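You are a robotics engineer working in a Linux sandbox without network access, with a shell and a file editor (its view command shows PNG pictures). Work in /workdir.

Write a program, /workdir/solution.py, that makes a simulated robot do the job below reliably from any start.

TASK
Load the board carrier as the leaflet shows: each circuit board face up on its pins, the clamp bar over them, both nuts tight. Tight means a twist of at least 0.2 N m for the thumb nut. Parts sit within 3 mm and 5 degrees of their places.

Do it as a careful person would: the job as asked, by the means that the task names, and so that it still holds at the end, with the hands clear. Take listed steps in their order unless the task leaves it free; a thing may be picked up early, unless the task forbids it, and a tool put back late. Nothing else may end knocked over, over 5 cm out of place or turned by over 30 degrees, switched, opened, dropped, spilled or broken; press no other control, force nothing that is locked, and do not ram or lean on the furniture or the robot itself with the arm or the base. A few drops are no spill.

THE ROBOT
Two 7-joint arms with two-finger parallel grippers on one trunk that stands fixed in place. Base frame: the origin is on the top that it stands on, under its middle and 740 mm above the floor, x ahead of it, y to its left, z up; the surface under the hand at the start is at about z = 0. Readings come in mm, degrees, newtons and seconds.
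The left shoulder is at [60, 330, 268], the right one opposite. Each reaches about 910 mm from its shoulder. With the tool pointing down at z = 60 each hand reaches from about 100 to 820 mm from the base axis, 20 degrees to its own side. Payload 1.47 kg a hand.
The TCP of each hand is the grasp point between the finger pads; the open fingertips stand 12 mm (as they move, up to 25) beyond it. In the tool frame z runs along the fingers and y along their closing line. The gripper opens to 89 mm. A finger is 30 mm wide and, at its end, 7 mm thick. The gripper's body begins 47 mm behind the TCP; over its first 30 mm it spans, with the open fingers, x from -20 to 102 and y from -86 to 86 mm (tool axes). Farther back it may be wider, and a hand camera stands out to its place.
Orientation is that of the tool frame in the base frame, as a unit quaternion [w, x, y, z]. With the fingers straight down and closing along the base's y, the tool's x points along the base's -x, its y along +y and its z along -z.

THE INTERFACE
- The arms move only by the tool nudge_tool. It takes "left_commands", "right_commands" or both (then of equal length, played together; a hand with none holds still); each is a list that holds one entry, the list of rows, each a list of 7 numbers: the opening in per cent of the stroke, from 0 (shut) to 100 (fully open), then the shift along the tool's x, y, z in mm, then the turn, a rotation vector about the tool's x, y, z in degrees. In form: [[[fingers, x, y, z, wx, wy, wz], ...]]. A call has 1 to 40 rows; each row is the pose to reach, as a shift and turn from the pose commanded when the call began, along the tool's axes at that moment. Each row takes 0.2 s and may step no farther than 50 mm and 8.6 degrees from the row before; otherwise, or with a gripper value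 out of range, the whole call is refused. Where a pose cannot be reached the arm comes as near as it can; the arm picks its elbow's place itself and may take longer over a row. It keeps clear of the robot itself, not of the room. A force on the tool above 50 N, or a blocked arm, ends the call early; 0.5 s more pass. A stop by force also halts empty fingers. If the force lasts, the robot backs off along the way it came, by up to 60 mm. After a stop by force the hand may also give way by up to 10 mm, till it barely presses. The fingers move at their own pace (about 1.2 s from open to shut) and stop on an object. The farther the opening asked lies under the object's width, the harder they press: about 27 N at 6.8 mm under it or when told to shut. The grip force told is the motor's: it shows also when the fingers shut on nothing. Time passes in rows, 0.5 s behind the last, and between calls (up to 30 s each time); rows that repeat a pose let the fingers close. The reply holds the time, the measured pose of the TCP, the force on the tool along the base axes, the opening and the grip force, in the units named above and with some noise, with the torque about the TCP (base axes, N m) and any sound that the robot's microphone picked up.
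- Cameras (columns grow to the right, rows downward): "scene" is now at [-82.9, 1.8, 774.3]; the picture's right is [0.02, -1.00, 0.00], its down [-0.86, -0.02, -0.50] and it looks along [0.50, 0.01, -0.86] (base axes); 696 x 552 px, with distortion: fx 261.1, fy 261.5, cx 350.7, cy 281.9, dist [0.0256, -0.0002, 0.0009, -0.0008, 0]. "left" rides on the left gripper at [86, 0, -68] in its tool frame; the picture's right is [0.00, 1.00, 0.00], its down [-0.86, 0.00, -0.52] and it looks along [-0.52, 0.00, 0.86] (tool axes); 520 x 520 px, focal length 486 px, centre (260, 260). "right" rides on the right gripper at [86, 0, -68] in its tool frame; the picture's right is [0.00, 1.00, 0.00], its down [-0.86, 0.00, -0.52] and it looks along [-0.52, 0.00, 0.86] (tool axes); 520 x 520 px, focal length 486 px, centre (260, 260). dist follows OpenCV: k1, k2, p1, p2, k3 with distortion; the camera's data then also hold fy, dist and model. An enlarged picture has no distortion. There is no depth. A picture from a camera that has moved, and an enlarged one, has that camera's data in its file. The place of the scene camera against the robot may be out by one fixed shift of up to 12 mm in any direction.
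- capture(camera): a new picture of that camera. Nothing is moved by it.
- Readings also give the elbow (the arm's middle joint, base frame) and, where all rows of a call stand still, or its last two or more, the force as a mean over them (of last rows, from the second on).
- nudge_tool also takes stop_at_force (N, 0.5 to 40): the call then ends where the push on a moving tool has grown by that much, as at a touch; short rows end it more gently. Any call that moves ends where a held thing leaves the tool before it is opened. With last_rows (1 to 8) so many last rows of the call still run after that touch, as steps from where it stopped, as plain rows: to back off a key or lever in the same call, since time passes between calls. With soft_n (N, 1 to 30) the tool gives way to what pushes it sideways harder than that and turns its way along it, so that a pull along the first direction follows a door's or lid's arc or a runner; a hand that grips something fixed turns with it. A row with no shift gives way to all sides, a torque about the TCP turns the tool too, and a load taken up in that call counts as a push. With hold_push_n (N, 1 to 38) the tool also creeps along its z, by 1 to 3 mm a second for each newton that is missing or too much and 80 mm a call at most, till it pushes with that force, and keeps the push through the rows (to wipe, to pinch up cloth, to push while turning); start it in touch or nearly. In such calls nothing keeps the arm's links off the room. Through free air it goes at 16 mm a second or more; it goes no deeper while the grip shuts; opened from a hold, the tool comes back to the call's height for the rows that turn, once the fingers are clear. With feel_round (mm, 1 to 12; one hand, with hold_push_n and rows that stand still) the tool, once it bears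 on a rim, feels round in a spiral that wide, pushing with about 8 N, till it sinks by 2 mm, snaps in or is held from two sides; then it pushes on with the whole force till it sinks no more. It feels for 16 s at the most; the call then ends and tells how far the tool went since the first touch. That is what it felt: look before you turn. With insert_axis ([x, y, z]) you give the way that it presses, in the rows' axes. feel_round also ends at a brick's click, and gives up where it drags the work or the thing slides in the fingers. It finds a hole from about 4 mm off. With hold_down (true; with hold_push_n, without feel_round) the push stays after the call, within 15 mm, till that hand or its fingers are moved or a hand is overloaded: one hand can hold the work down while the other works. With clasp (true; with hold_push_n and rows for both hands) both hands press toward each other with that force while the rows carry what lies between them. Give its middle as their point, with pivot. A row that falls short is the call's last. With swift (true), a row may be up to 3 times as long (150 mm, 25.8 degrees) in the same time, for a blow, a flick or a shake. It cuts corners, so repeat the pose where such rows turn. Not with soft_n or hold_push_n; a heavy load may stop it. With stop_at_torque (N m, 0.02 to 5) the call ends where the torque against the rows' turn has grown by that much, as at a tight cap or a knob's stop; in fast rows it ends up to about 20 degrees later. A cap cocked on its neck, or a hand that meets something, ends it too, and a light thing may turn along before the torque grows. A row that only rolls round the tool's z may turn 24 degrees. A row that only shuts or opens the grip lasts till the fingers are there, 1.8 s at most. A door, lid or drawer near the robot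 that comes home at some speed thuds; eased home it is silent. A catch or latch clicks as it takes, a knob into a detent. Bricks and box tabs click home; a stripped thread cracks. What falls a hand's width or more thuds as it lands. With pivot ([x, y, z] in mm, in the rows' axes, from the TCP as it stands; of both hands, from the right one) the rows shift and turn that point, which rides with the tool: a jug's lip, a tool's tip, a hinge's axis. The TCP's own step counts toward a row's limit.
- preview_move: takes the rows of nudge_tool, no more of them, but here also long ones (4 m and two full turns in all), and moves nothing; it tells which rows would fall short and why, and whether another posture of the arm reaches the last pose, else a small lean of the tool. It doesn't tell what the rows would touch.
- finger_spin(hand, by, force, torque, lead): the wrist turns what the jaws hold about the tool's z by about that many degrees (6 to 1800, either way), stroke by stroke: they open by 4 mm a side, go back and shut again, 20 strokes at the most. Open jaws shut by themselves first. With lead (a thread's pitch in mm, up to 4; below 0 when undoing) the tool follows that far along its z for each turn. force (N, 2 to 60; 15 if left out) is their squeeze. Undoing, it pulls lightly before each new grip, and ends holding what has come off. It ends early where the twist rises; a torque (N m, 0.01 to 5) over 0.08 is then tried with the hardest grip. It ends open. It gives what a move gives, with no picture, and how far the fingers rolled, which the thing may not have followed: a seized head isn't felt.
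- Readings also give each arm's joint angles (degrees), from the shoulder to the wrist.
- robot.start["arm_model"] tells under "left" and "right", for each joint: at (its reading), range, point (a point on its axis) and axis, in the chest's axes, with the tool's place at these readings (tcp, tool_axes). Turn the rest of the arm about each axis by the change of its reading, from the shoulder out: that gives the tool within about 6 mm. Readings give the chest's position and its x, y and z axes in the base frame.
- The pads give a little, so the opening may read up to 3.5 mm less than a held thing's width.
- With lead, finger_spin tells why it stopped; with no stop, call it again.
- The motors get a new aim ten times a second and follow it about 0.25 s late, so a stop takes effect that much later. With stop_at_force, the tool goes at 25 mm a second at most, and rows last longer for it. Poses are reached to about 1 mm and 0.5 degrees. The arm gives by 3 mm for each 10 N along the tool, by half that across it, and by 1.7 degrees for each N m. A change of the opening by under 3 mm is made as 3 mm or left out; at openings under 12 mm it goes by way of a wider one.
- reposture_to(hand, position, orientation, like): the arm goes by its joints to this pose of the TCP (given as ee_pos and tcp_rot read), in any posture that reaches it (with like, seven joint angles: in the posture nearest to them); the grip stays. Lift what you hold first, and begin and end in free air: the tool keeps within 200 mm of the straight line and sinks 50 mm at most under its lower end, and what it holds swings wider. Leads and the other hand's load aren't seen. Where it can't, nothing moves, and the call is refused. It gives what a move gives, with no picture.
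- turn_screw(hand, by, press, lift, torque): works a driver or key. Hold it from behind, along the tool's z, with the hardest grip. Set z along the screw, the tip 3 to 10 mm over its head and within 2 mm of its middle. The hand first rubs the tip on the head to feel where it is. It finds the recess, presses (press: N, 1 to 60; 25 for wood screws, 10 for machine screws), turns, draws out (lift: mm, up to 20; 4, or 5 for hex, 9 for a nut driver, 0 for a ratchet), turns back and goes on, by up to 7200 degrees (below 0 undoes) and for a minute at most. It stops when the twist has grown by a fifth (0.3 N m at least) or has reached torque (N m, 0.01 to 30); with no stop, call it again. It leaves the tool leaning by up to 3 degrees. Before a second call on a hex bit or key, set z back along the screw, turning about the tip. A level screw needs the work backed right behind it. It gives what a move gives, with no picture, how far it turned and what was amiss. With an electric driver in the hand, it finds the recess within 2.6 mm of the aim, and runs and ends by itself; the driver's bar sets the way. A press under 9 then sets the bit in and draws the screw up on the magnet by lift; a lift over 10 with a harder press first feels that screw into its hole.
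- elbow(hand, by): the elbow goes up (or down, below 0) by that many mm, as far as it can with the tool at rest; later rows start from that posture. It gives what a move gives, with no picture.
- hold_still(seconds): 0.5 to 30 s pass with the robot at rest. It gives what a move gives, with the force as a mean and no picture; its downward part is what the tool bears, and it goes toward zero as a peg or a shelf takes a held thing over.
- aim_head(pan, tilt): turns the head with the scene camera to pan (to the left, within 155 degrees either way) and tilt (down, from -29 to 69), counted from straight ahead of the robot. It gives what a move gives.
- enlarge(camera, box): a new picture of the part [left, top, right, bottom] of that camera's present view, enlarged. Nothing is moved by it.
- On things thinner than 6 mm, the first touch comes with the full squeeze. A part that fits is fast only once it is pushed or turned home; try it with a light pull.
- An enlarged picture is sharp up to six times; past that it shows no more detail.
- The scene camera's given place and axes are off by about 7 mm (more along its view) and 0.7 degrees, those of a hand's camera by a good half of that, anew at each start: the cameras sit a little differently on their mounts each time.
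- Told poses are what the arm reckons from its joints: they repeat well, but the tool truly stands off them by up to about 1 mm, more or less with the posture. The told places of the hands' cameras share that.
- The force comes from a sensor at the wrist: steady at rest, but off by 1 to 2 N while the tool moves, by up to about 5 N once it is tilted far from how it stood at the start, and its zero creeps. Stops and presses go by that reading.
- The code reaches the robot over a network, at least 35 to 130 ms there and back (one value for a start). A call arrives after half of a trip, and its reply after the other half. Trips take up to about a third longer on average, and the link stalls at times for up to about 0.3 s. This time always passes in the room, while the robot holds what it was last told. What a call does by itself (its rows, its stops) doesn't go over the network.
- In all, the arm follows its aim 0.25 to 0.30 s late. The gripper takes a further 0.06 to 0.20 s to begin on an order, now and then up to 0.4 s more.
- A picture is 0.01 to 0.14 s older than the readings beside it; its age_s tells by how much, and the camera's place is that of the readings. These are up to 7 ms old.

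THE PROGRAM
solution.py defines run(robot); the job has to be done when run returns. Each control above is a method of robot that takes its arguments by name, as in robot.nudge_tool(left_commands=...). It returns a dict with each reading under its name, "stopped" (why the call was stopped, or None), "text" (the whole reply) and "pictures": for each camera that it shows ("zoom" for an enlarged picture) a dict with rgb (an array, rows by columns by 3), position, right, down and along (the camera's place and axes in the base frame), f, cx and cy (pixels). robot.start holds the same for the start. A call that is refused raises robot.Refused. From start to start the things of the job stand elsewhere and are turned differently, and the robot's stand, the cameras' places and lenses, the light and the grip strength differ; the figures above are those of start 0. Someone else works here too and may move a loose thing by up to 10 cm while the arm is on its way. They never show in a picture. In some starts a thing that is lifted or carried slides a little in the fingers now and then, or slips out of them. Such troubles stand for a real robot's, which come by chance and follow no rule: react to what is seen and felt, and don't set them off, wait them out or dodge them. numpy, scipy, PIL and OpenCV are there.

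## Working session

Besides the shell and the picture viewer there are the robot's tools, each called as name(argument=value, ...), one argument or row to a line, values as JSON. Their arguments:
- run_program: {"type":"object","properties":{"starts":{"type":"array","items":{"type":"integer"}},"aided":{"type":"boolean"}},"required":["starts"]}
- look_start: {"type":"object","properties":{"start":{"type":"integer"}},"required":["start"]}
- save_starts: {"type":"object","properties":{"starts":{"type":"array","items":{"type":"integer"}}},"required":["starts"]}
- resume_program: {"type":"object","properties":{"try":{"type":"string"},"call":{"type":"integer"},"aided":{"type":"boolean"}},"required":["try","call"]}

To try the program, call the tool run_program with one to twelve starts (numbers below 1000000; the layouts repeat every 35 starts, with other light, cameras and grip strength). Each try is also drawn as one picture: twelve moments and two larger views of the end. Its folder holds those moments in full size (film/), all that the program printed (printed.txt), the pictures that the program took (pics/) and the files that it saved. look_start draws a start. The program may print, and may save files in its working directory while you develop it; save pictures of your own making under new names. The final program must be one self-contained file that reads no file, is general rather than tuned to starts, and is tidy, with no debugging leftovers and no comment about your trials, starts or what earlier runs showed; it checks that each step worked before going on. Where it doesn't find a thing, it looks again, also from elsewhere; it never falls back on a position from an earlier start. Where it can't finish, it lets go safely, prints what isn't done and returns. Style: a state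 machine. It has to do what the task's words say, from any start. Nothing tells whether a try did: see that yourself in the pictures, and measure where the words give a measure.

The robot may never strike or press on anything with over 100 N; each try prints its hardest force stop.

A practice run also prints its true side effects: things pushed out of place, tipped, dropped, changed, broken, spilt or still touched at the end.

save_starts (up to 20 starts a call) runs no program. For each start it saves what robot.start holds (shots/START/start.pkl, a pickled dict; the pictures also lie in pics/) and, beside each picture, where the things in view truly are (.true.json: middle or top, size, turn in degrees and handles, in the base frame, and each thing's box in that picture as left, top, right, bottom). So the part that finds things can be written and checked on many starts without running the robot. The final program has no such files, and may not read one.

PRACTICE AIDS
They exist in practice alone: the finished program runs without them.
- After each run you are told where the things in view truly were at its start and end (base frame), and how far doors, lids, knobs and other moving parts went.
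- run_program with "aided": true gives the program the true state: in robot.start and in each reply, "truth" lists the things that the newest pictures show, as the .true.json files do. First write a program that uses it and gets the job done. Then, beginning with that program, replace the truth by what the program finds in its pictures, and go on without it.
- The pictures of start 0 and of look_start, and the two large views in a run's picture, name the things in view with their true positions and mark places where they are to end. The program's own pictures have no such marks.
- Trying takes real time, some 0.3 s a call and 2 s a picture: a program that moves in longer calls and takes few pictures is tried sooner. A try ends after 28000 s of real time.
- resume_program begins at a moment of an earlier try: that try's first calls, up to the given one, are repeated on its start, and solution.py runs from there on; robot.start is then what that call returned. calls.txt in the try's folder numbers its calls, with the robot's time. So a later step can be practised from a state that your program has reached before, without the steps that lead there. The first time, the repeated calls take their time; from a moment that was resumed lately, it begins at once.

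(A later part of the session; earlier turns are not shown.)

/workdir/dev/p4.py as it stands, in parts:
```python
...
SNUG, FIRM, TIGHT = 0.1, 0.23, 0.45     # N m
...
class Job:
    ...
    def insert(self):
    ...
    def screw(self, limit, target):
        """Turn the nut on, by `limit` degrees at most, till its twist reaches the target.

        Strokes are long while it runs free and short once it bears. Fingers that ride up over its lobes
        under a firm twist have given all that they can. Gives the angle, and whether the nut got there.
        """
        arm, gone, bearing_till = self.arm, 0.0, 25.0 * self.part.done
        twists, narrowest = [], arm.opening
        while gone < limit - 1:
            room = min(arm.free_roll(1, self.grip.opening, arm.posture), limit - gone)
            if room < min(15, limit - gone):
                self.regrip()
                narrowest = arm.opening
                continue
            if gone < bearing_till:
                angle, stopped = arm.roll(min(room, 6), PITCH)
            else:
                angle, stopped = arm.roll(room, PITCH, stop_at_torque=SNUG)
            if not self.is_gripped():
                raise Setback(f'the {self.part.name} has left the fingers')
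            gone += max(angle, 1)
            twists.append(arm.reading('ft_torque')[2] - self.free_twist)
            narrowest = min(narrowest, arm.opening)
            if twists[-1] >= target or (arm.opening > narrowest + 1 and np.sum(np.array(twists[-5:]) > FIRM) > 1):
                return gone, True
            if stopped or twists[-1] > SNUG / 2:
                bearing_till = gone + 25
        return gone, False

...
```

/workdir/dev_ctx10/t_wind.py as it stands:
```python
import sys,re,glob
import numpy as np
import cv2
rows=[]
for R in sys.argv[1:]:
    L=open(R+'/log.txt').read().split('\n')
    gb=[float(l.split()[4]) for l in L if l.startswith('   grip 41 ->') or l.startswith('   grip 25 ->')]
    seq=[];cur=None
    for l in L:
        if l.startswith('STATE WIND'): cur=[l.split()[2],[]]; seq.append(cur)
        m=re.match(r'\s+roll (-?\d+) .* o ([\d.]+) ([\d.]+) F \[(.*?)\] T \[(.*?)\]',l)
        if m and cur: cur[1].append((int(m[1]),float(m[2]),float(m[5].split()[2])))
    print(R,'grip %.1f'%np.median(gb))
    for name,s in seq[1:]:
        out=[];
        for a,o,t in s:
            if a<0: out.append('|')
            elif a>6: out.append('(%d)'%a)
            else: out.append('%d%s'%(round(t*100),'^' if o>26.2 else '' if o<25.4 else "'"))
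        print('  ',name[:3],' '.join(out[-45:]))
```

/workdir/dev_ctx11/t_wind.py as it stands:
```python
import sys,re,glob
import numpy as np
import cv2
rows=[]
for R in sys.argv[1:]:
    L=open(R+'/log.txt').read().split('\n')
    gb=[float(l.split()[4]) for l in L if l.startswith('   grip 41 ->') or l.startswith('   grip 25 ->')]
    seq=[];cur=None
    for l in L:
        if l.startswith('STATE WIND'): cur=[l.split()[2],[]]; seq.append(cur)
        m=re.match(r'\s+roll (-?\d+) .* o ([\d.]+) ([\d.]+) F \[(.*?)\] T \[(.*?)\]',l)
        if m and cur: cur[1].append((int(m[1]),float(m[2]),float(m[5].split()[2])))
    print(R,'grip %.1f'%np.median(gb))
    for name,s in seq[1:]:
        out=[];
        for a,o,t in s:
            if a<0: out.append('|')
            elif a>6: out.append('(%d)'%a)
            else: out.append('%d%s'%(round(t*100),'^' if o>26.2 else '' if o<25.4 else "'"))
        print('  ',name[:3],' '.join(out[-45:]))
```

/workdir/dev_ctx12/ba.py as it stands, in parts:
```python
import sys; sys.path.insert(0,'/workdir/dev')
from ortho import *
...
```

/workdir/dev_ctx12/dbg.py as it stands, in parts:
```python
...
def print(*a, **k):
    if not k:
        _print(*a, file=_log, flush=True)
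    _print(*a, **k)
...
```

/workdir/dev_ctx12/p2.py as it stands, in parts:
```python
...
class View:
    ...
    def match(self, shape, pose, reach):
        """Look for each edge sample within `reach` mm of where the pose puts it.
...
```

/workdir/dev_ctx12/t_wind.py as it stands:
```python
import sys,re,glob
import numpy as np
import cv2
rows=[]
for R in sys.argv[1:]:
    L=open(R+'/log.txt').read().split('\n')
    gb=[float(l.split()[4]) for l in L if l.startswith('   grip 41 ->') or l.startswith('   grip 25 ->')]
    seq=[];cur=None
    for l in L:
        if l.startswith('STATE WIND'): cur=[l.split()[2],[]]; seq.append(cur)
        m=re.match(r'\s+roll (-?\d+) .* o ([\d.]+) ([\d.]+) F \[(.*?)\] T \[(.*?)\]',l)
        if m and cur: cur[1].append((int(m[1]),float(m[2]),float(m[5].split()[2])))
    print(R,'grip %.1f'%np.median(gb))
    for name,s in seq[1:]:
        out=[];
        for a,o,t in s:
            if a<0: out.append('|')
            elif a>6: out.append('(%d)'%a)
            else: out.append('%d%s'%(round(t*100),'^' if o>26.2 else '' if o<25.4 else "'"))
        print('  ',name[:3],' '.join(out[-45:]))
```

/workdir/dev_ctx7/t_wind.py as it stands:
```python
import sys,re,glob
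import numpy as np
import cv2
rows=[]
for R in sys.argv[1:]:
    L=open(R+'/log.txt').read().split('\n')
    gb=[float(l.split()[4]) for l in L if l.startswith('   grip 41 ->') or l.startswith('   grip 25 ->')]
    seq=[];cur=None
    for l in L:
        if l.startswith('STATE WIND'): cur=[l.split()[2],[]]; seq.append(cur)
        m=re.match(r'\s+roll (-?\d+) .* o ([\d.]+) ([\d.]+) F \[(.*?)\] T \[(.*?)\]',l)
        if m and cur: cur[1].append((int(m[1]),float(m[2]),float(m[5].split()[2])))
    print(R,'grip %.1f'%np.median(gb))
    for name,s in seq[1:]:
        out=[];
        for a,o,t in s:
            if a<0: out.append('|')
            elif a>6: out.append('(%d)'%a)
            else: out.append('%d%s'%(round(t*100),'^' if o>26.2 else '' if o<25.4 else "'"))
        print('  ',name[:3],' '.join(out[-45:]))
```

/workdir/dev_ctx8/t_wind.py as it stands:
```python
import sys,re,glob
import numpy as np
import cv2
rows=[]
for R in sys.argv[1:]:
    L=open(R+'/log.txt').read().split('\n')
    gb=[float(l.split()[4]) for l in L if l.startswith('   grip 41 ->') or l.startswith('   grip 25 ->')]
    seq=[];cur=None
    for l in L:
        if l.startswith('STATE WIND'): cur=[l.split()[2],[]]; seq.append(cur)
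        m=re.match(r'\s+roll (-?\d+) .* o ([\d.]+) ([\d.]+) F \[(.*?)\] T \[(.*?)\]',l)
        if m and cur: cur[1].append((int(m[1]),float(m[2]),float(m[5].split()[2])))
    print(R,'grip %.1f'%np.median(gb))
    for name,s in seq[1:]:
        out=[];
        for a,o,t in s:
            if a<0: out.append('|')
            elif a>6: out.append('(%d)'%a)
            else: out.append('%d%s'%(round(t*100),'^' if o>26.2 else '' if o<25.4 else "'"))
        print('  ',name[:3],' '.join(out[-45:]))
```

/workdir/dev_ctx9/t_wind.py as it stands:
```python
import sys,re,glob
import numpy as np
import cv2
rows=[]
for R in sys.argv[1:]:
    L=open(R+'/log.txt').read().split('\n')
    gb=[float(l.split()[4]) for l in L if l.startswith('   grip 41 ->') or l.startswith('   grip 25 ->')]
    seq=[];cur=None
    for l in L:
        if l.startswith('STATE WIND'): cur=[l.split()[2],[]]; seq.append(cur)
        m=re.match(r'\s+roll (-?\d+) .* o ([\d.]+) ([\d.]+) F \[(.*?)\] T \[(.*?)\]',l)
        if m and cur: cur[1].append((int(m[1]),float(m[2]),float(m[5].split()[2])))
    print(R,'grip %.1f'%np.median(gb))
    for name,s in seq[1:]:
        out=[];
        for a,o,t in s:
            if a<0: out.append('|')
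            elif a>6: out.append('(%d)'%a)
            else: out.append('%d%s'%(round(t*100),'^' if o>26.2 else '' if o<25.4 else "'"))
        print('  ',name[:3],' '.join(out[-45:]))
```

```bash
cd /workdir; python dev/t_wind.py runs/050_* 2>/dev/null | sed 's/([0-9]*) | //g' | cut -c1-220; grep -n -B12 -A30 "no room to turn" runs/050_start341/log.txt | cut -c1-220
```

```text
runs/050_start317 grip nan
   sec (265) (275) (275) (275) (275) (280) (280) (13) 17'
   fir 2^ 1^ 0^ 0^ 0^ (250) (76) 5^ 8^ 0^ 3^ 1^ 3^ 10^ 5^ 6^ 6^ 2^ 3^ 6^ 11^ 11^ 7^ 9^ 13^ 11^ 10^ 13^ 5^ -1' 6 18 15 19 26 24 18 26 23 34 20 41' 40^
   sec 24^ 13^ -6^ -12' 34 44' 29^
runs/050_start320 grip nan
   sec 24
   fir 3 2 0 1 6 (245) 9' 8' 9' 7' 12' 10' 6' 12' 10' 13' 11' 12' 14' 14' 15' 13' 17' 19' 20' 19' 29' 11' 33' 39^ 19^ 35^ 16^ 6^ 5^ 7' 19 40 39 40 37 35' 34^
   sec 49'
runs/050_start323 grip nan
   sec (275) (290) (290) (285) (290) (290) (290) -8^ | 1 8 10
   fir 1 2 3 3 2 (245) (70) 6' 5 8 6 14 10 17 18 17 15 24 26 35 34' 35' 23' 26^
   sec 27 44' 28^
runs/050_start324 grip nan
   sec (180) (205) (200) (200) (200) (200) (200) (190) (28) 3 11
   fir 3' 2' 1' 3' 3' -2 6 10 8 11 11 4 5 9 6 8 5 11 13 10 10 14 17 15 22 19 20 17 29 19 21 32 25 48
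   sec 13^ 3^ 0' 44
runs/050_start325 grip nan
   sec (275) (280) (280) (275) (275) (275) (275) (15) 31
   fir 8^ 8^ 9^ | 7' 11' 8' 8' 14' 9' 10' 11' 14' 13' 15' 15' 17' 15' 18' 17' 13' 19' 19' 20' 17' 17 24 21 28 25' | 12' 2' 22 20 18 21 38 30 31 44 35 34' 26' 30^
   sec 8' -2' -7 39' 33' 24^
runs/050_start333 grip nan
   sec (260) (285) (285) (280) (285) (285) (285) (10) 1 4 3 8 18
   fir (208) 6 6 3 7 4 9 9 9 10 9 8 9 10 10 12 | 11^ 12^ 11^ 13^ 16^ 13^ 9^ 15^ 20^ 12^ 14^ 11^ 12^ 13^ 2^ -6 15 18 26 33 21 26 31 14 44 31'
   sec 42' 36^
runs/050_start335 grip nan
   sec (270) (290) (290) (290) (290) (290) (290) (16) -4 5 6 8 15
   fir 5' 5' 6' (239) 6^ 7^ 8^ 8^ 8^ 7^ 12^ 10^ 9^ | 12 7 5 11 13 10 16 15 13 16 13 10 16 16 20 18 21 15 17 27 21 27 16 32 33 22 38 38 48'
   sec 23^ 7^ 7' -14 44 41' 32^
runs/050_start337 grip nan
   sec (270) (285) (285) (285) 8^ 10^
   fir 1^ 1^ 4^ -1^ 1^ (76) 4^ 4^ 5^ 5^ 6^ 8^ 6^ 9^ 17^ 6^ 11^ 6' -2 20 7 16 23 19 20 35 35 40 44 53
   sec 9^ -16' 10 29' 34^
runs/050_start341 grip nan
   sec 0^ 1^ 1^ 3^ | (55) |
   sec (85) (169) 24
   fir | (161) 4 4 5 4 3 (34) 8 3 8 9 7 -1 16 7 8 7 13 6 | 6^ 4^ 1' 9' 10' 10 13 19 13 11 18 15 24 10 24 19' 17' 21' 13' 25' 28' 27' 26' 25'
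   sec -4' 3' 35' 29^
runs/050_start342 grip nan
   sec (280) (285) (280) (280) (285) (285) (285) (20) 15
   fir | 6^ 9^ 8^ 5^ 7^ 7^ 9^ 8^ 10^ 10^ 12^ 12^ 12^ 14^ 13^ 22^ 16^ 13^ 10^ 17^ 12^ 20^ 21^ 19^ 11^ 8' 13 28 | 26^ 37^ 18^ 15^ 16^ 0^ -1' 26 29 28 40 29 53
   sec 10^ -2' 16 40' 41^
runs/050_start346 grip nan
   sec (270) (285) (285) (285) (285) (285) (285) (40) 15
   fir 2' 2' 1' 2' (255) (251) 2^ 0^ 3^ 2^ 3^ (23) 6 8 8 5 12 9 7 10 14 10 18 9 17 16 17 10 19 18 16 10 16 12 14 22 17 13 32 31 16'
   sec 11^ 11^ 0^ -8' 3 29' 16^ 19^ 8^ 11^ -3' -6' 27 13' 20^ 17^ 0^ 0^ 0' 20 28' 27^
   fir 6^ 6^ -4^ 1' -6 31 20 18' 19^ 14^ 11^ 1^ -3' 11 28' 23^ 16^ 13^ 8^ 4^ -5' 29 25'
   sec 13^ 7^ 2^ 1' 13 30' 17^ 15^ 15^ 4^ -2' -12 24 20' 25^ 18^ 11^ -9^ 2' 19 29' 5^ 4^ 10^ -5^ 1' -22 30 27'
   fir 19^ 9^ 10^ 2^ -3' 21 23' 25^ 15^ 8^ 3^ -5' -7 32 24' 22^ 16^ 9^ 4^ 2' 13 32' 20^ 18^ 5^ 8^ -6^ -6' 24 23' 23^ 14^ 16^ 1^ -4' 8 25' 21^ 19^ 11^ 2^ 5^ -5' 29 28'
   sec 12^ 14^ 0^ 3' 21 27' 21^ 16^ 11^ 10^ 0' -4 27 17' 12^ 12^ 3^ 7^ -5' 16 21' 20^ 17^ 14^ 0^ -9' -1 28 15' 19^ 20^ -1^ 6^ 1' 13 29' 28^
   fir 19^ 18^ 8^ 5^ -3' 20 21' 18^ 15^ 15^ 9^ -2^ -5' 38 21' 26^
   sec 19^ 7^ 0^ -4' 17 26' 25^
runs/050_start349 grip nan
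   sec (13) 7' 1 5 9 19
   fir 3^ -1^ 1^ 0^ 2^ (250) (77) 3^ 8^ 6^ 9^ 5^ 6^ 5^ 12^ 15^ 10^ 13^ 9^ 10^ 8^ 12^ 6' 9 12 14 14 12 14 15 12 13 14 14 24 23 19 16 29 40 40 50
   sec 29^ 24^ 13^ 1^ -3' 32 36'
624-   grip 35.0 -> 34.7 0.1 F [ 0.3 -0.2  0.2] 
625-   roll -60 [111.1 -65.1  66.2] tilt 0.58 o 34.7 0.1 F [ 0.4 -0.4  0. ] T [0.08 0.07 0.02] q [  79.  -21.    1.  169.   -0.   32. -149.] 
626-   grip 17.0 -> 26.9 22.4 F [ 1.5 -1.1  0.3] 
627-   roll 60 [111.5 -65.5  66. ] tilt 0.41 o 26.9 22.3 F [0.7 0.9 0. ] T [-0.06  0.09 -0.01] q [ 69. -22.  13. 169.   8.  32. -95.] 
628-   grip 35.0 -> 35.1 0.1 F [ 0.2 -0.3  0. ] 
629-   roll -55 [111.7 -65.8  66.1] tilt 0.62 o 35.1 0.1 F [ 0.2 -0.3 -0.1] T [0.05 0.04 0.01] q [  78.  -21.    1.  169.    0.   32. -144.] 
630-   grip 17.0 -> 26.5 21.2 F [-0.6  0.6  0.2] 
631-   roll 55 [111.7 -65.9  65.9] tilt 0.41 o 26.5 21.3 F [ 1.  -2.9  1.2] T [0.07 0.07 0.02] q [ 69. -22.  12. 169.   8.  32. -94.] 
632-   grip 35.0 -> 34.7 0.1 F [ 0.3 -0.6  0. ] 
633-   roll -60 [111.4 -65.1  65.7] tilt 0.62 o 34.7 0.1 F [ 0.2 -0.6  0.1] T [0.1  0.04 0.01] q [  79.  -21.    0.  169.   -0.   32. -149.] 
634-   grip 17.0 -> 25.4 24.0 F [ 0.5 -0.4  0.2] 
635-   grip 35.0 -> 35.1 0.0 F [ 0.2 -0.6  0.1] 
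636:wind: there is no room to turn the second nut
637-STATE RECOVER second nut t=775 call 461
638-   move [111.5 -65.2 110. ] err [ 0.   -0.01 -0.4   0.06  0.22 -0.07] F [ 0.3 -0.4  0. ] T [0.06 0.06 0.01] o 35.1  
639-STATE APPROACH second nut t=777 call 462
640-   pick [(0.0, 'left', (0, 0, 0), 0.2), (0.7, 'left', (30, 0, 0), 0.2), (1.1, 'right', (0, 0, 0), 0.2), (1.3, 'left', (330, 0, 0), 0.2)]
641-   grip 35.0 -> 34.7 0.0 F [-0.4  0.   0.1] 
642-   go right [ 493. -254.  478.] q [ 70.   0. -60.  75.   0. 105.   0.] dq 8.7 err [-0.62  0.38  0.1  -0.1  -0.13  0.02] 
643-   go left [112. -65. 132.] q [ 75.  -5.   7. 140.   1.  45.  34.] dq 2.0 err [-0.26 -0.04  0.69  0.16 -0.2   0.  ] 
644-   move [111.6 -65.1 132. ] err [ 0.35 -0.17 -0.39  0.   -0.26 -0.15] F [ 0.   0.1 -0.3] T [-0.01 -0.02  0.  ] o 34.7  
645-   cands v075_left [('nut', 111, -66, 54, 0, 0.88, 0.88), ('nut', 111, -66, 54, 0, 0.88, 0.88), ('nut_leaning', 114, -68, 67, 0, 0.85, 0.85), ('nut', 112, -66, 54, 0, 0.78, 0.78)]
646-   fit nut v075_left [111.07 -65.28  52.6 ] yaw 132.15 tilt 0.00 score 0.88 seen 1.00
647-STATE GRASP second nut t=786 call 467
648-   move [111.1 -65.3  90.1] err [-0.07  0.28  0.03  0.01 -0.26 -0.2 ] F [-0.3 -0.3  0.2] T [ 0.06 -0.07  0.  ] o 34.7  
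649-   move [111.1 -65.3  66.1] err [-0.37 -0.22 -0.27  0.01 -0.26 -0.2 ] F [-0.4 -0.1 -0.3] T [ 0.02 -0.08  0.  ] o 34.7  
650-   fit between v076_left [111.35 -65.54  53.72] yaw 132.15 tilt 0.01 score 0.85 seen 1.00
651-   bite 11.837021161713912
652-   grip 17.0 -> 25.4 23.3 F [-0.1  0.2 -0.3] 
653-STATE WIND second nut t=794 call 471
654-   roll 85 [111.8 -65.1  65.6] tilt 0.11 o 25.4 23.2 F [2.2 0.5 0. ] T [-0.08 -0.23  0.02] q [ 67.   4.  16. 143.  -2.  33. -49.] 
655-   roll 55 [112.2 -65.8  65.7] tilt 0.26 o 25.4 23.9 F [ 2.7 -0.4 -0.2] T [-0.05 -0.06  0.02] q [  63.    4.   19.  143.   -3.   33. -103.] 
656-   grip 35.0 -> 35.1 0.0 F [-0.3  0.   0. ] 
657-   roll -40 [111.3 -65.7  65.2] tilt 0.00 o 35.1 0.0 F [-0.3  0.1 -0.3] T [-0.01 -0.06 -0.01] q [ 64.   4.  18. 143.  -2.  33. -64.] 
658-   grip 17.0 -> 25.7 23.9 F [-0.1 -0.8 -0.2] 
659-   roll 40 [111.4 -65.6  65.1] tilt 0.11 o 25.7 23.7 F [-0.4  0.  -0.1] T [-0.02 -0.09 -0.01] q [  61.    4.   21.  143.   -3.   33. -104.] 
660-   grip 35.0 -> 34.7 0.1 F [-0.3  0.2 -0.2] 
661-   roll -40 [111.3 -65.3  66.2] tilt 0.11 o 34.7 0.1 F [-0.5  0.  -0.1] T [ 0.   -0.09 -0.01] q [ 62.   4.  20. 143.  -2.  33. -64.] 
662-   grip 17.0 -> 26.5 21.0 F [-0.2 -0.4 -0.1] 
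663-   roll 40 [111.3 -65.3  66.1] tilt 0.11 o 26.5 21.1 F [0.  0.9 1. ] T [-0.01 -0.08 -0.03] q [  60.    4.   23.  143.   -3.   33. -103.] 
664-   grip 35.0 -> 35.5 0.0 F [-0.1  0.2  0.1] 
665-   roll -255 [111.1 -65.3  65.3] tilt 0.36 o 35.5 0.0 F [-0.1  0.2 -0.3] T [-0.02 -0.04  0.  ] q [ 68.   4.  15. 144.  -2.  33. 151.] 
666-   grip 17.0 -> 26.9 24.0 F [ 1.  -0.3  0. ] 
```

```bash
cd /workdir && grep -E "^STATE|^[a-z]+:|pick" runs/050_start346/log.txt | awk '/^[a-z]+:/{f=1} f' | cut -c1-140 | grep -vE "STATE (CHOOSE|CARRY|INSERT|GRASP)" | head -120
```

```text
insert: the left hand fell short: stopped in row 4 (left hand): the held thing left the tool; the commanded pose is now the measured one
STATE RECOVER narrow board on pad 1 t=79 call 46
STATE SURVEY narrow board on pad 1 t=82 call 48
STATE LOCATE narrow board on pad 1 t=85 call 53
STATE APPROACH narrow board on pad 1 t=85 call 53
   pick [(2.6, 'right', (90, 0, 0), 0.4), (2.6, 'right', (-90, 0, 0), 0.4), (4.5, 'left', (90, 0, 0), 0.4), (5.5, 'left', (-90, 0, 0), 0.4)]
STATE VERIFY narrow board on pad 1 t=102 call 57
STATE APPROACH large board on pad 2 t=102 call 58
   pick [(2.5, 'left', (-90, 0, 0), 0.4), (2.6, 'left', (90, 0, 0), 0.4), (7.0, 'right', (-90, 0, 0), 0.4), (7.1, 'right', (90, 0, 0), 0.4)]
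STATE VERIFY large board on pad 2 t=129 call 76
STATE APPROACH small board on pad 3 t=129 call 77
   pick [(5.2, 'left', (-90, 0, 0), 0.4), (6.6, 'left', (90, 0, 0), 0.4)]
STATE VERIFY small board on pad 3 t=154 call 94
STATE APPROACH square board on pad 4 t=154 call 95
   pick [(3.2, 'right', (-90, 0, 0), 0.4), (3.3, 'right', (90, 0, 0), 0.4), (6.6, 'left', (-90, 0, 0), 0.4), (6.9, 'left', (90, 0, 0), 0.4)]
STATE VERIFY square board on pad 4 t=184 call 115
STATE APPROACH square board on pad 5 t=184 call 116
   pick [(1.6, 'right', (90, 0, 0), 0.4), (1.9, 'right', (-90, 0, 0), 0.4)]
STATE VERIFY square board on pad 5 t=207 call 133
STATE APPROACH narrow board on pad 6 t=207 call 134
   pick [(4.0, 'left', (90, 0, 0), 0.4), (9.7, 'left', (-90, 0, 0), 0.4)]
carry: the left arm was stopped: stopped (left hand): the held thing left the tool; the commanded pose is now the measured one
STATE RECOVER narrow board on pad 6 t=224 call 146
STATE SURVEY narrow board on pad 6 t=226 call 147
STATE LOCATE narrow board on pad 6 t=229 call 152
STATE APPROACH narrow board on pad 6 t=229 call 152
   pick [(7.2, 'left', (0, 0, 8), 3.7), (7.9, 'left', (180, 0, -8), 3.7)]
STATE APPROACH narrow board on pad 6 t=243 call 156
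   pick [(13.1, 'right', (180, -15, -8), 11.2), (15.3, 'right', (0, 15, 8), 11.2)]
STATE VERIFY narrow board on pad 6 t=272 call 174
STATE APPROACH large board on pad 7 t=272 call 175
   pick [(7.7, 'right', (90, -15, 0), 3.9), (8.4, 'right', (-90, 15, 0), 3.9)]
STATE VERIFY large board on pad 7 t=301 call 196
STATE APPROACH small board on pad 8 t=301 call 197
   pick [(2.8, 'right', (90, 0, 0), 0.4), (3.1, 'left', (90, 0, 0), 0.4), (5.4, 'left', (-90, 0, 0), 0.4), (5.7, 'right', (-90, 0, 0), 0.4)]
STATE VERIFY small board on pad 8 t=324 call 214
STATE REVIEW clamp bar t=324 call 215
STATE LOCATE clamp bar t=326 call 220
STATE APPROACH clamp bar t=326 call 220
   pick [(3.0, 'left', (0, 0, 0), 0.3), (3.9, 'right', (0, 0, 0), 0.3), (4.1, 'left', (180, 0, 0), 0.3), (4.3, 'right', (180, 0, 0), 0.3)]
STATE VERIFY clamp bar t=356 call 240
STATE APPROACH first nut t=356 call 241
   pick [(0.1, 'right', (0, 0, 0), 0.2), (0.2, 'right', (330, 0, 0), 0.2), (0.4, 'right', (300, 0, 0), 0.2), (0.5, 'right', (270, 0, 0), 0.2
STATE WIND first nut t=384 call 258
STATE VERIFY first nut t=435 call 281
STATE APPROACH second nut t=435 call 282
   pick [(-0.9, 'right', (300, 0, 0), 0.2), (-0.8, 'right', (270, 0, 0), 0.2), (-0.6, 'right', (330, 0, 0), 0.2), (-0.3, 'right', (180, 0, 0
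STATE WIND second nut t=464 call 299
STATE VERIFY second nut t=549 call 338
STATE APPROACH first nut t=549 call 339
   pick [(-0.6, 'right', (120, 0, 0), 0.2), (-0.0, 'right', (90, 0, 0), 0.2), (0.4, 'right', (0, 0, 0), 0.2), (0.7, 'right', (330, 0, 0), 0.
STATE WIND first nut t=563 call 347
STATE VERIFY first nut t=639 call 399
STATE APPROACH second nut t=639 call 400
   pick [(-1.4, 'right', (90, 0, 0), 0.2), (-1.1, 'right', (60, 0, 0), 0.2), (-0.8, 'right', (30, 0, 0), 0.2), (-0.8, 'left', (330, 0, 0), 0
STATE WIND second nut t=653 call 408
STATE VERIFY second nut t=682 call 432
STATE APPROACH first nut t=682 call 433
   pick [(0.5, 'right', (0, 0, 0), 0.2), (0.8, 'right', (330, 0, 0), 0.2), (1.1, 'right', (300, 0, 0), 0.2), (1.4, 'right', (270, 0, 0), 0.2
STATE WIND first nut t=695 call 441
STATE VERIFY first nut t=725 call 466
STATE APPROACH second nut t=725 call 467
   pick [(-1.4, 'right', (90, 0, 0), 0.2), (-1.1, 'right', (60, 0, 0), 0.2), (-0.8, 'right', (30, 0, 0), 0.2), (-0.8, 'right', (120, 0, 0), 
STATE WIND second nut t=740 call 475
STATE VERIFY second nut t=780 call 506
STATE APPROACH first nut t=780 call 507
   pick [(0.5, 'right', (0, 0, 0), 0.2), (0.8, 'right', (330, 0, 0), 0.2), (1.1, 'right', (300, 0, 0), 0.2), (1.4, 'right', (270, 0, 0), 0.2
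STATE WIND first nut t=792 call 515
STATE VERIFY first nut t=956 call 646
STATE APPROACH second nut t=956 call 647
   pick [(-1.5, 'right', (90, 0, 0), 0.2), (-1.2, 'right', (60, 0, 0), 0.2), (-0.9, 'right', (30, 0, 0), 0.2), (-0.8, 'left', (330, 0, 0), 0
STATE WIND second nut t=972 call 655
STATE VERIFY second nut t=1020 call 694
STATE APPROACH first nut t=1020 call 695
   pick [(-0.6, 'right', (120, 0, 0), 0.2), (0.2, 'right', (90, 0, 0), 0.2), (0.6, 'right', (0, 0, 0), 0.2), (0.9, 'right', (330, 0, 0), 0.2
STATE WIND first nut t=1035 call 703
STATE VERIFY first nut t=1057 call 721
STATE APPROACH second nut t=1057 call 722
   pick [(-1.6, 'right', (90, 0, 0), 0.2), (-1.3, 'right', (60, 0, 0), 0.2), (-1.0, 'right', (30, 0, 0), 0.2), (-0.8, 'left', (330, 0, 0), 0
STATE WIND second nut t=1070 call 730
STATE VERIFY second nut t=1082 call 739
STATE FINISH second nut t=1082 call 740
```

```bash
cd /workdir; for r in runs/050_* runs/043_* runs/042_*; do echo -n "$r "; grep -E "^   grip 17" $r/log.txt | awk '{s+=$5;n++} END{if(n) printf "%.1f n=%d\n", s/n, n; else print "-"}'; done
```

```text
runs/050_start317 24.8 n=17
runs/050_start320 24.8 n=44
runs/050_start323 24.5 n=17
runs/050_start324 25.0 n=22
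runs/050_start325 24.0 n=27
runs/050_start333 24.4 n=17
runs/050_start335 24.5 n=17
runs/050_start337 23.0 n=28
runs/050_start341 22.2 n=47
runs/050_start342 23.8 n=19
runs/050_start346 17.7 n=25
runs/050_start349 24.1 n=16
runs/043_start282 23.2 n=17
runs/043_start285 24.6 n=45
runs/043_start286 19.5 n=18
runs/043_start287 24.8 n=25
runs/043_start288 25.1 n=17
runs/043_start291 19.6 n=18
runs/043_start295 26.0 n=18
runs/043_start296 21.3 n=18
runs/043_start301 24.6 n=20
runs/043_start306 24.2 n=52
runs/043_start309 24.0 n=23
runs/043_start312 -
runs/042_start248 24.9 n=17
runs/042_start257 20.6 n=18
runs/042_start258 25.0 n=19
runs/042_start259 24.0 n=17
runs/042_start262 18.1 n=18
runs/042_start264 24.9 n=18
runs/042_start268 25.0 n=17
runs/042_start269 20.1 n=20
runs/042_start272 21.7 n=18
runs/042_start273 24.1 n=16
runs/042_start275 24.9 n=17
runs/042_start278 20.7 n=17
```

```bash
cd /workdir && awk '/STATE WIND second nut t=1070/,0' runs/050_start346/log.txt | cut -c1-200; awk '/STATE WIND first nut t=1035/,/STATE VERIFY/' runs/050_start346/log.txt | cut -c1-200
```

```text
STATE WIND second nut t=1070 call 730
   roll 6 [219.3 -83.6  66.2] tilt 0.00 o 26.7 18.3 F [-0.7  0.3  0.5] T [ 0.03 -0.07  0.19] q [  57.  -16.    0.  164.    0.   32. -118.] 
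   roll 6 [219.  -83.7  66.4] tilt 0.11 o 26.7 18.3 F [-1.1  1.4  0. ] T [ 0.01 -0.05  0.07] q [  56.  -16.    1.  164.    1.   32. -113.] 
   roll 6 [219.2 -83.8  66.5] tilt 0.26 o 26.4 17.9 F [-0.2  1.1  0.1] T [-0.01 -0.03  0.  ] q [  55.  -16.    2.  164.    1.   31. -107.] 
   roll 6 [219.  -83.8  66.5] tilt 0.26 o 25.5 15.8 F [-0.6  3.3 -0.1] T [ 0.04  0.01 -0.04] q [  54.  -16.    3.  164.    2.   31. -101.] 
   roll 6 [219.7 -83.9  66.3] tilt 0.23 o 24.9 19.1 F [-0.1  0.8 -0.2] T [-0.08 -0.06  0.17] q [ 54. -16.   4. 164.   2.  31. -96.] 
   roll 6 [219.2 -83.6  66.3] tilt 0.11 o 25.5 20.0 F [-0.7  0.1  0.6] T [-0.01 -0.13  0.26] q [ 53. -16.   5. 164.   2.  32. -90.] 
   roll 6 [219.6 -84.   66.3] tilt 0.16 o 26.4 20.1 F [-0.7  0.4  0. ] T [-0.01 -0.09  0.25] q [ 52. -16.   6. 164.   3.  31. -85.] 
   wound 42.0 True
   grip 35.0 -> 34.8 0.0 F [-0.6  0.3 -0.2] 
   move [219.5 -84.2 126. ] err [-0.4   0.09  0.45 -0.19 -0.17  0.06] F [-0.3  0.3 -0.1] T [-0.04 -0.06  0.  ] o 34.8  
STATE VERIFY second nut t=1082 call 739
   fit carrier v098_right [217.14  62.    11.35] yaw -89.15 tilt 0.22 score 1.00 seen 0.20
   fit placed v098_right [219.47 -84.33  52.43] yaw -130.96 tilt 0.27 score 0.90 seen 1.00
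   placed 0.6418747039270831 0.27177955724364744 -0.5180603272225781
STATE CHOOSE second nut t=1082 call 740
STATE FINISH second nut t=1082 call 740
   go right [ 493. -253.  478.] q [ 70.   0. -60.  75.   0. 105.   0.] dq 4.4 err [-0.04  0.35 -0.27 -0.11 -0.01  0.14] 
The carrier is loaded.
STATE WIND first nut t=1035 call 703
   roll 6 [215.1 208.3  66.1] tilt 0.34 o 26.7 18.1 F [-1.4 -0.1  0.5] T [-0.12 -0.04  0.19] q [  57.   30.   19.  106.  -13.   46. -123.] 
   roll 6 [215.4 208.4  66. ] tilt 0.00 o 26.7 19.0 F [-0.4  0.8  0. ] T [ 0.02 -0.07  0.18] q [  58.   30.   18.  106.  -12.   46. -118.] 
   roll 6 [215.6 208.5  65.9] tilt 0.11 o 26.7 18.5 F [ 0.6  0.6 -0.1] T [0.01 0.02 0.08] q [  59.   30.   17.  106.  -12.   46. -112.] 
   roll 6 [215.1 208.3  65.9] tilt 0.11 o 26.4 18.3 F [-0.9  0.6 -0.4] T [-0.15 -0.09  0.05] q [  60.   30.   16.  106.  -11.   46. -106.] 
   roll 6 [216.  208.3  65.9] tilt 0.11 o 26.1 17.1 F [ 1.2  0.9 -0.3] T [-0.16 -0.12 -0.03] q [  60.   30.   15.  106.  -10.   46. -100.] 
   roll 6 [214.8 208.2  65.9] tilt 0.00 o 24.9 19.6 F [-2.3 -0.3  0.3] T [-0.08  0.    0.2 ] q [ 61.  30.  14. 106. -10.  46. -95.] 
   roll 6 [216.  208.1  66. ] tilt 0.11 o 25.5 20.0 F [-1.5 -1.5  1.3] T [-0.15  0.05  0.21] q [ 62.  30.  13. 106.  -9.  46. -90.] 
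   roll 6 [216.2 207.9  65.9] tilt 0.00 o 26.4 19.8 F [ 2.   1.1 -0.2] T [-0.14 -0.09  0.18] q [ 63.  29.  12. 106.  -8.  46. -84.] 
   roll 6 [214.7 208.3  65.8] tilt 0.00 o 26.7 20.0 F [-1.5  2.9 -0.3] T [-0.08  0.    0.15] q [ 64.  29.  11. 106.  -8.  45. -78.] 
   roll 6 [216.  207.9  65.9] tilt 0.16 o 26.7 19.9 F [ 0.3 -2.   1. ] T [ 0.   -0.12  0.15] q [ 65.  29.  10. 106.  -7.  45. -73.] 
   roll 6 [215.3 208.1  65.9] tilt 0.11 o 26.7 20.2 F [-0.5  0.9 -0.1] T [ 0.04 -0.14  0.09] q [ 66.  29.   9. 106.  -6.  45. -67.] 
   roll 6 [215.4 207.9  65.9] tilt 0.11 o 26.4 20.2 F [-0.1  1.1  0. ] T [ 0.05 -0.12 -0.02] q [ 68.  29.   6. 106.  -4.  45. -63.] 
   roll 6 [215.1 208.1  65.8] tilt 0.11 o 25.5 20.3 F [-0.1  0.6 -0.2] T [-0.05  0.   -0.05] q [ 69.  29.   5. 106.  -3.  45. -57.] 
   roll 6 [214.9 208.4  65.8] tilt 0.11 o 25.2 19.7 F [-1.1  1.   0.2] T [-0.03 -0.08  0.38] q [ 70.  29.   4. 106.  -3.  45. -52.] 
   roll 6 [215.3 207.8  65.7] tilt 0.26 o 26.1 19.9 F [ 0.  -0.8 -0.3] T [-0.09 -0.18  0.21] q [ 71.  29.   3. 106.  -2.  45. -47.] 
   roll 6 [215.  208.1  65.7] tilt 0.11 o 26.7 20.2 F [-0.3  0.4  0.1] T [-0.1  -0.1   0.26] q [ 72.  29.   2. 106.  -2.  45. -40.] 
   wound 96.0 True
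   grip 35.0 -> 34.8 0.0 F [-0.3  0.6  0. ] 
   move [215.4 208.  125.8] err [ 0.19  0.16 -0.2  -0.1   0.06 -0.18] F [-0.1  0.6 -0.2] T [-0.09 -0.04  0.01] o 34.8  
STATE VERIFY first nut t=1057 call 721
```

```bash
cd /workdir && cat > dev/t_ride.py <<'E'
import re,glob,sys
import numpy as np
for f in sorted(glob.glob('/workdir/runs/04[23]_*/log.txt')+glob.glob('/workdir/runs/050_*/log.txt')):
    seqs=[];cur=None;free=0
    for l in open(f):
        if l.startswith('STATE WIND'): cur=[];seqs.append(cur); nar=last if 'last' in dir() else 99
        m=re.match(r'\s+grip 17\S* -> (\S+)',l)
        if m: last=nar=float(m[1])
        m=re.match(r'\s+roll (\d+) .* o (\S+) \S+ F .* T \[(.*?)\]',l)
        if m and cur is not None:
            o=float(m[2]); nar=min(nar,o); cur.append((float(m[3].split()[2]),o>nar+1,int(m[1]),o))
    for s in seqs:
        for i,(t,r,a,o) in enumerate(s):
            w=[x[0] for x in s[max(0,i-4):i+1]]
            if r and sum(x>.23 for x in w)==1 and i<len(s)-1:
                print(f.split('/')[3],i,' '.join('%d%s'%(x[0]*100,'^' if x[1] else '') for x in s[max(0,i-5):i+1]),'||',' '.join('%d%s'%(x[0]*100,'^' if x[1] else '') if x[2]<=6 else '(%d)'%x[2] for x in s[i+1:i+30]))
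                break
E
python dev/t_ride.py
```

```text
042_start262 2 37 19 20^ || 11^ 8^ 8^ -2 2 21 19^ 15^ 7^ -4^ -7^ -3 39 28^
042_start269 7 8 -1 -12 28 16 20^ || 16^ 11^ 0^ -7 18 15 17^ 17^ 4^ 2^ -5^ -16 26 13^ 25^
042_start269 18 7^ 3^ -1 5 25 13^ || 13^ 8^ -5^ -7^ -16 13 14 20^ 17^ 10^ 2^ -6 -8 23 21 18^ 13^ 6^ 3^ -4 4 18 22^ 10^ 13^ 4^ 3^ -10 19
043_start286 4 5 -8 13 34 23^ || 18^ 4^ 5^ -6^ -11 34 30^
043_start296 3 6 -12 23 24^ || 26^
050_start346 6 11 0 -8 3 28 16^ || 19^ 8^ 11^ -3^ -6 27 13^ 20^ 17^ 0^ 0^ 0^ 20 28 27^
050_start346 7 -4 1 -6 31 20 18^ || 19^ 14^ 11^ 1^ -3^ 11 28 23^ 16^ 13^ 8^ 4^ -5 28 25^
050_start346 6 7 2 1 13 30 17^ || 15^ 15^ 4^ -2^ -12 24 20^ 25^ 18^ 11^ -9^ 2 19 28 5^ 4^ 10^ -5^ 1^ -22 30 27^
050_start346 15 13^ 1^ -4^ -6 28 22^ || 24^ 18^ 8^ 4^ -1^ 2 31 21^ 20^ 18^ 13^ 1^ 20 15 7 6 -9 14 34 23^ 19^ 13^ 6^ 0^ -5 35 23^ 24^ 19^
050_start346 6 14 0 3 21 27 21^ || 16^ 11^ 10^ 0^ -4 27 17^ 12^ 12^ 3^ 7^ -5^ 16 21 20^ 17^ 14^ 0^ -9^ -1 28 15^ 19^ 20^ -1^ 6^ 1 13 28
050_start346 14 15^ 9^ -2^ -5 38 21^ || 26^
```

```bash
cd /workdir && python - <<'E'
import sys; sys.path.insert(0,'/workdir/dev'); from ed import *
sub(p4,"""            if twists[-1] >= target or (arm.opening > narrowest + 1 and np.sum(np.array(twists[-5:]) > FIRM) > 1):
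""","""            if twists[-1] >= target or (arm.opening > narrowest + 1 and max(twists[-5:]) > FIRM):
""")
E
cat dev/load.py | head -40; head -30 runs/050_start325/log.txt | cut -c1-160; ls runs/050_start325 | head -20
```

```text
import os,pickle,json,time,glob
here=os.path.dirname(os.path.abspath(__file__))
def dbg(*a,**k): pass
for _f in sorted(glob.glob(here+'/p[0-9].py')):
    exec(compile(open(_f).read(),_f,'exec'))
def pk(f): return pickle.load(open(f,'rb'))
def truth(s): return json.load(open(f'/workdir/shots/{s}/pics/000_scene.true.json'))['things']
np.set_printoptions(precision=2,suppress=True,linewidth=150)
def loadview(f):
    d=pk(f); v=View(d['picture']); v.camera=d['camera']; v.picture=d['picture']
    v.clear=np.unpackbits(d['clear'])[:v.clear.size].reshape(v.clear.shape).copy(); return v
def overlay(shape,pose,v,scale=1.5):
    im=np.asarray(v.picture['rgb']).copy(); im[v.clear==0]=im[v.clear==0]//2+np.array([0,30,60],np.uint8)
    im=cv2.resize(im,None,fx=scale,fy=scale)
    pts,_,off,found=v.match(shape,pose,0.7)
    for p,o,f in zip(v.project(pts),off,found):
        cv2.circle(im,tuple(int(x) for x in ((p+0.5)*scale-0.5)*8),10,(0,255,0) if f and abs(o)<1.5 else (0,120,255),-1,cv2.LINE_AA,3)
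    return im[...,::-1]
STATE SURVEY  t=0 call 0
   go left [493. 254. 478.] q [ 70.   0. -60.  75.   0. 105.   0.] dq 18.3 err [ 0.18  0.99  0.09  0.12  0.1  -0.13] 
   go right [ 493. -254.  478.] q [ 70.   0. -60.  75.   0. 105.   0.] dq 18.8 err [-0.14  0.11 -0.18 -0.23 -0.03  0.13] 
   fit carrier v003_scene [288.18 142.09  -4.34] yaw -3.16 tilt 0.05 score 1.00 seen 1.00
STATE CALIBRATE  t=8 call 7
   room 730.0 [561.26 199.6    0.     0.     0.   -86.59]
   go right [463. -75. 382.] q [ 23.  17.  21.  70. -18. 110. -80.] dq 0.4 err [-0.24 -0.06  0.31  0.26 -0.13 -0.27] 
   go right [253.  81. 165.] q [ -18.   32.   91.  124.  -36.   62. -148.] dq 1.2 err [ 0.43  0.43  0.51 -0.06  0.1  -0.1 ] 
   move [253.2  81.5 165. ] err [-0.29 -0.25 -0.51 -0.12  0.2   0.1 ] F [-0.3  0.3  0.1] T [-0.04 -0.07  0.01] o 89.0  
   go right [241. 120. 345.] q [  25.   16.   51.   82.   -9.   98. -104.] dq 0.4 err [ 0.31 -0.49 -0.18 -0.24  0.04  0.05] 
   go right [253. 203. 165.] q [ 70.  22.  -0.  99.   0.  59. -50.] dq 2.3 err [ 0.7  -0.2   0.2   0.2  -0.12  0.1 ] 
   move [253.2 202.7 165. ] err [-0.22  0.11 -0.3   0.1  -0.06  0.  ] F [-0.6  0.4 -0.2] T [-0.06 -0.1   0.01] o 89.0  
   go right [354. 166. 165.] q [63. 24. -4. 96.  2. 60. 38.] dq 0.7 err [ 0.48 -0.14  0.2   0.02 -0.11 -0.15] 
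   move [354. 166. 165.] err [ 0.3   0.09 -0.3   0.02 -0.11 -0.15] F [-0.1  0.   0. ] T [-0.01 -0.02  0.01] o 89.0  
   go right [276.  73. 165.] q [-36. -22.  93. 124.  26.  57. 142.] dq 2.1 err [0.49 0.17 0.67 0.09 0.07 0.14] 
   move [276.   73.2 165. ] err [-0.35 -0.15 -0.27  0.09  0.07 -0.1 ] F [-0.3  0.2 -0.1] T [-0.03 -0.03  0.02] o 89.0  
   fit carrier v005_right [271.41 140.55  11.  ] yaw -3.35 tilt 0.02 score 0.99 seen 0.98
   mount right [-1.02  2.19  3.22 -0.44 -0.12 -0.03]
   go right [ 493. -254.  478.] q [ 70.   0. -60.  75.   0. 105.   0.] dq 17.0 err [ 0.24 -0.33  0.42 -0.   -0.01 -0.1 ] 
   go left [206. 164. 165.] q [  74.  -56.  -25.  167.  -22.   68. -132.] dq 0.6 err [0.71 0.28 0.5  0.02 0.11 0.04] 
   move [205.7 164.5 165. ] err [-0.27  0.51 -0.2   0.13  0.09 -0.08] F [0.4 0.  0.1] T [0.   0.06 0.  ] o 89.0  
   go left [259.  72. 165.] q [ 51. -24.   1. 151.   0.  53. -48.] dq 0.6 err [ 0.33 -0.08  0.2   0.16 -0.01 -0.34] 
   move [259.3  71.6 165. ] err [ 0.02 -0.04 -0.1   0.16 -0.01 -0.18] F [ 0.  -0.3  0.3] T [ 0.05 -0.01  0.  ] o 89.0  
   go left [337. 165. 165.] q [ 48. -25. -17. 151.  -9.  53.  58.] dq 2.5 err [-0.69  0.09  0.1   0.02 -0.11  0.08] 
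   move [337.2 164.5 165. ] err [-0.42 -0.32 -0.1   0.02 -0.11  0.19] F [-0.4 -0.1  0.3] T [ 0.02 -0.07  0.  ] o 89.0  
   go left [236. 201. 165.] q [ 10. -57.  25. 167.  23.  69. 136.] dq 0.8 err [-0.19 -0.45  0.59 -0.06 -0.1   0.  ] 
   move [236.4 201.2 165. ] err [-0.1  -0.59 -0.29 -0.06 -0.1   0.1 ] F [ 0.1 -0.2  0.4] T [0.04 0.01 0.01] o 89.0  
   fit carrier v009_left [271.75 141.14  11.  ] yaw -3.33 tilt 0.01 score 1.00 seen 0.98
   mount left [-1.1  -0.14  1.52  0.47  0.    0.08]
   scene error [ -1.33   7.36 -21.76   0.03   0.1    0.14]
calls.txt
film
film.png
job000.pkl
job007.pkl
job034.pkl
job038.pkl
job044.pkl
job047.pkl
job052.pkl
job053.pkl
job058.pkl
job064.pkl
job066.pkl
job071.pkl
job072.pkl
job077.pkl
job083.pkl
job085.pkl
job090.pkl
```

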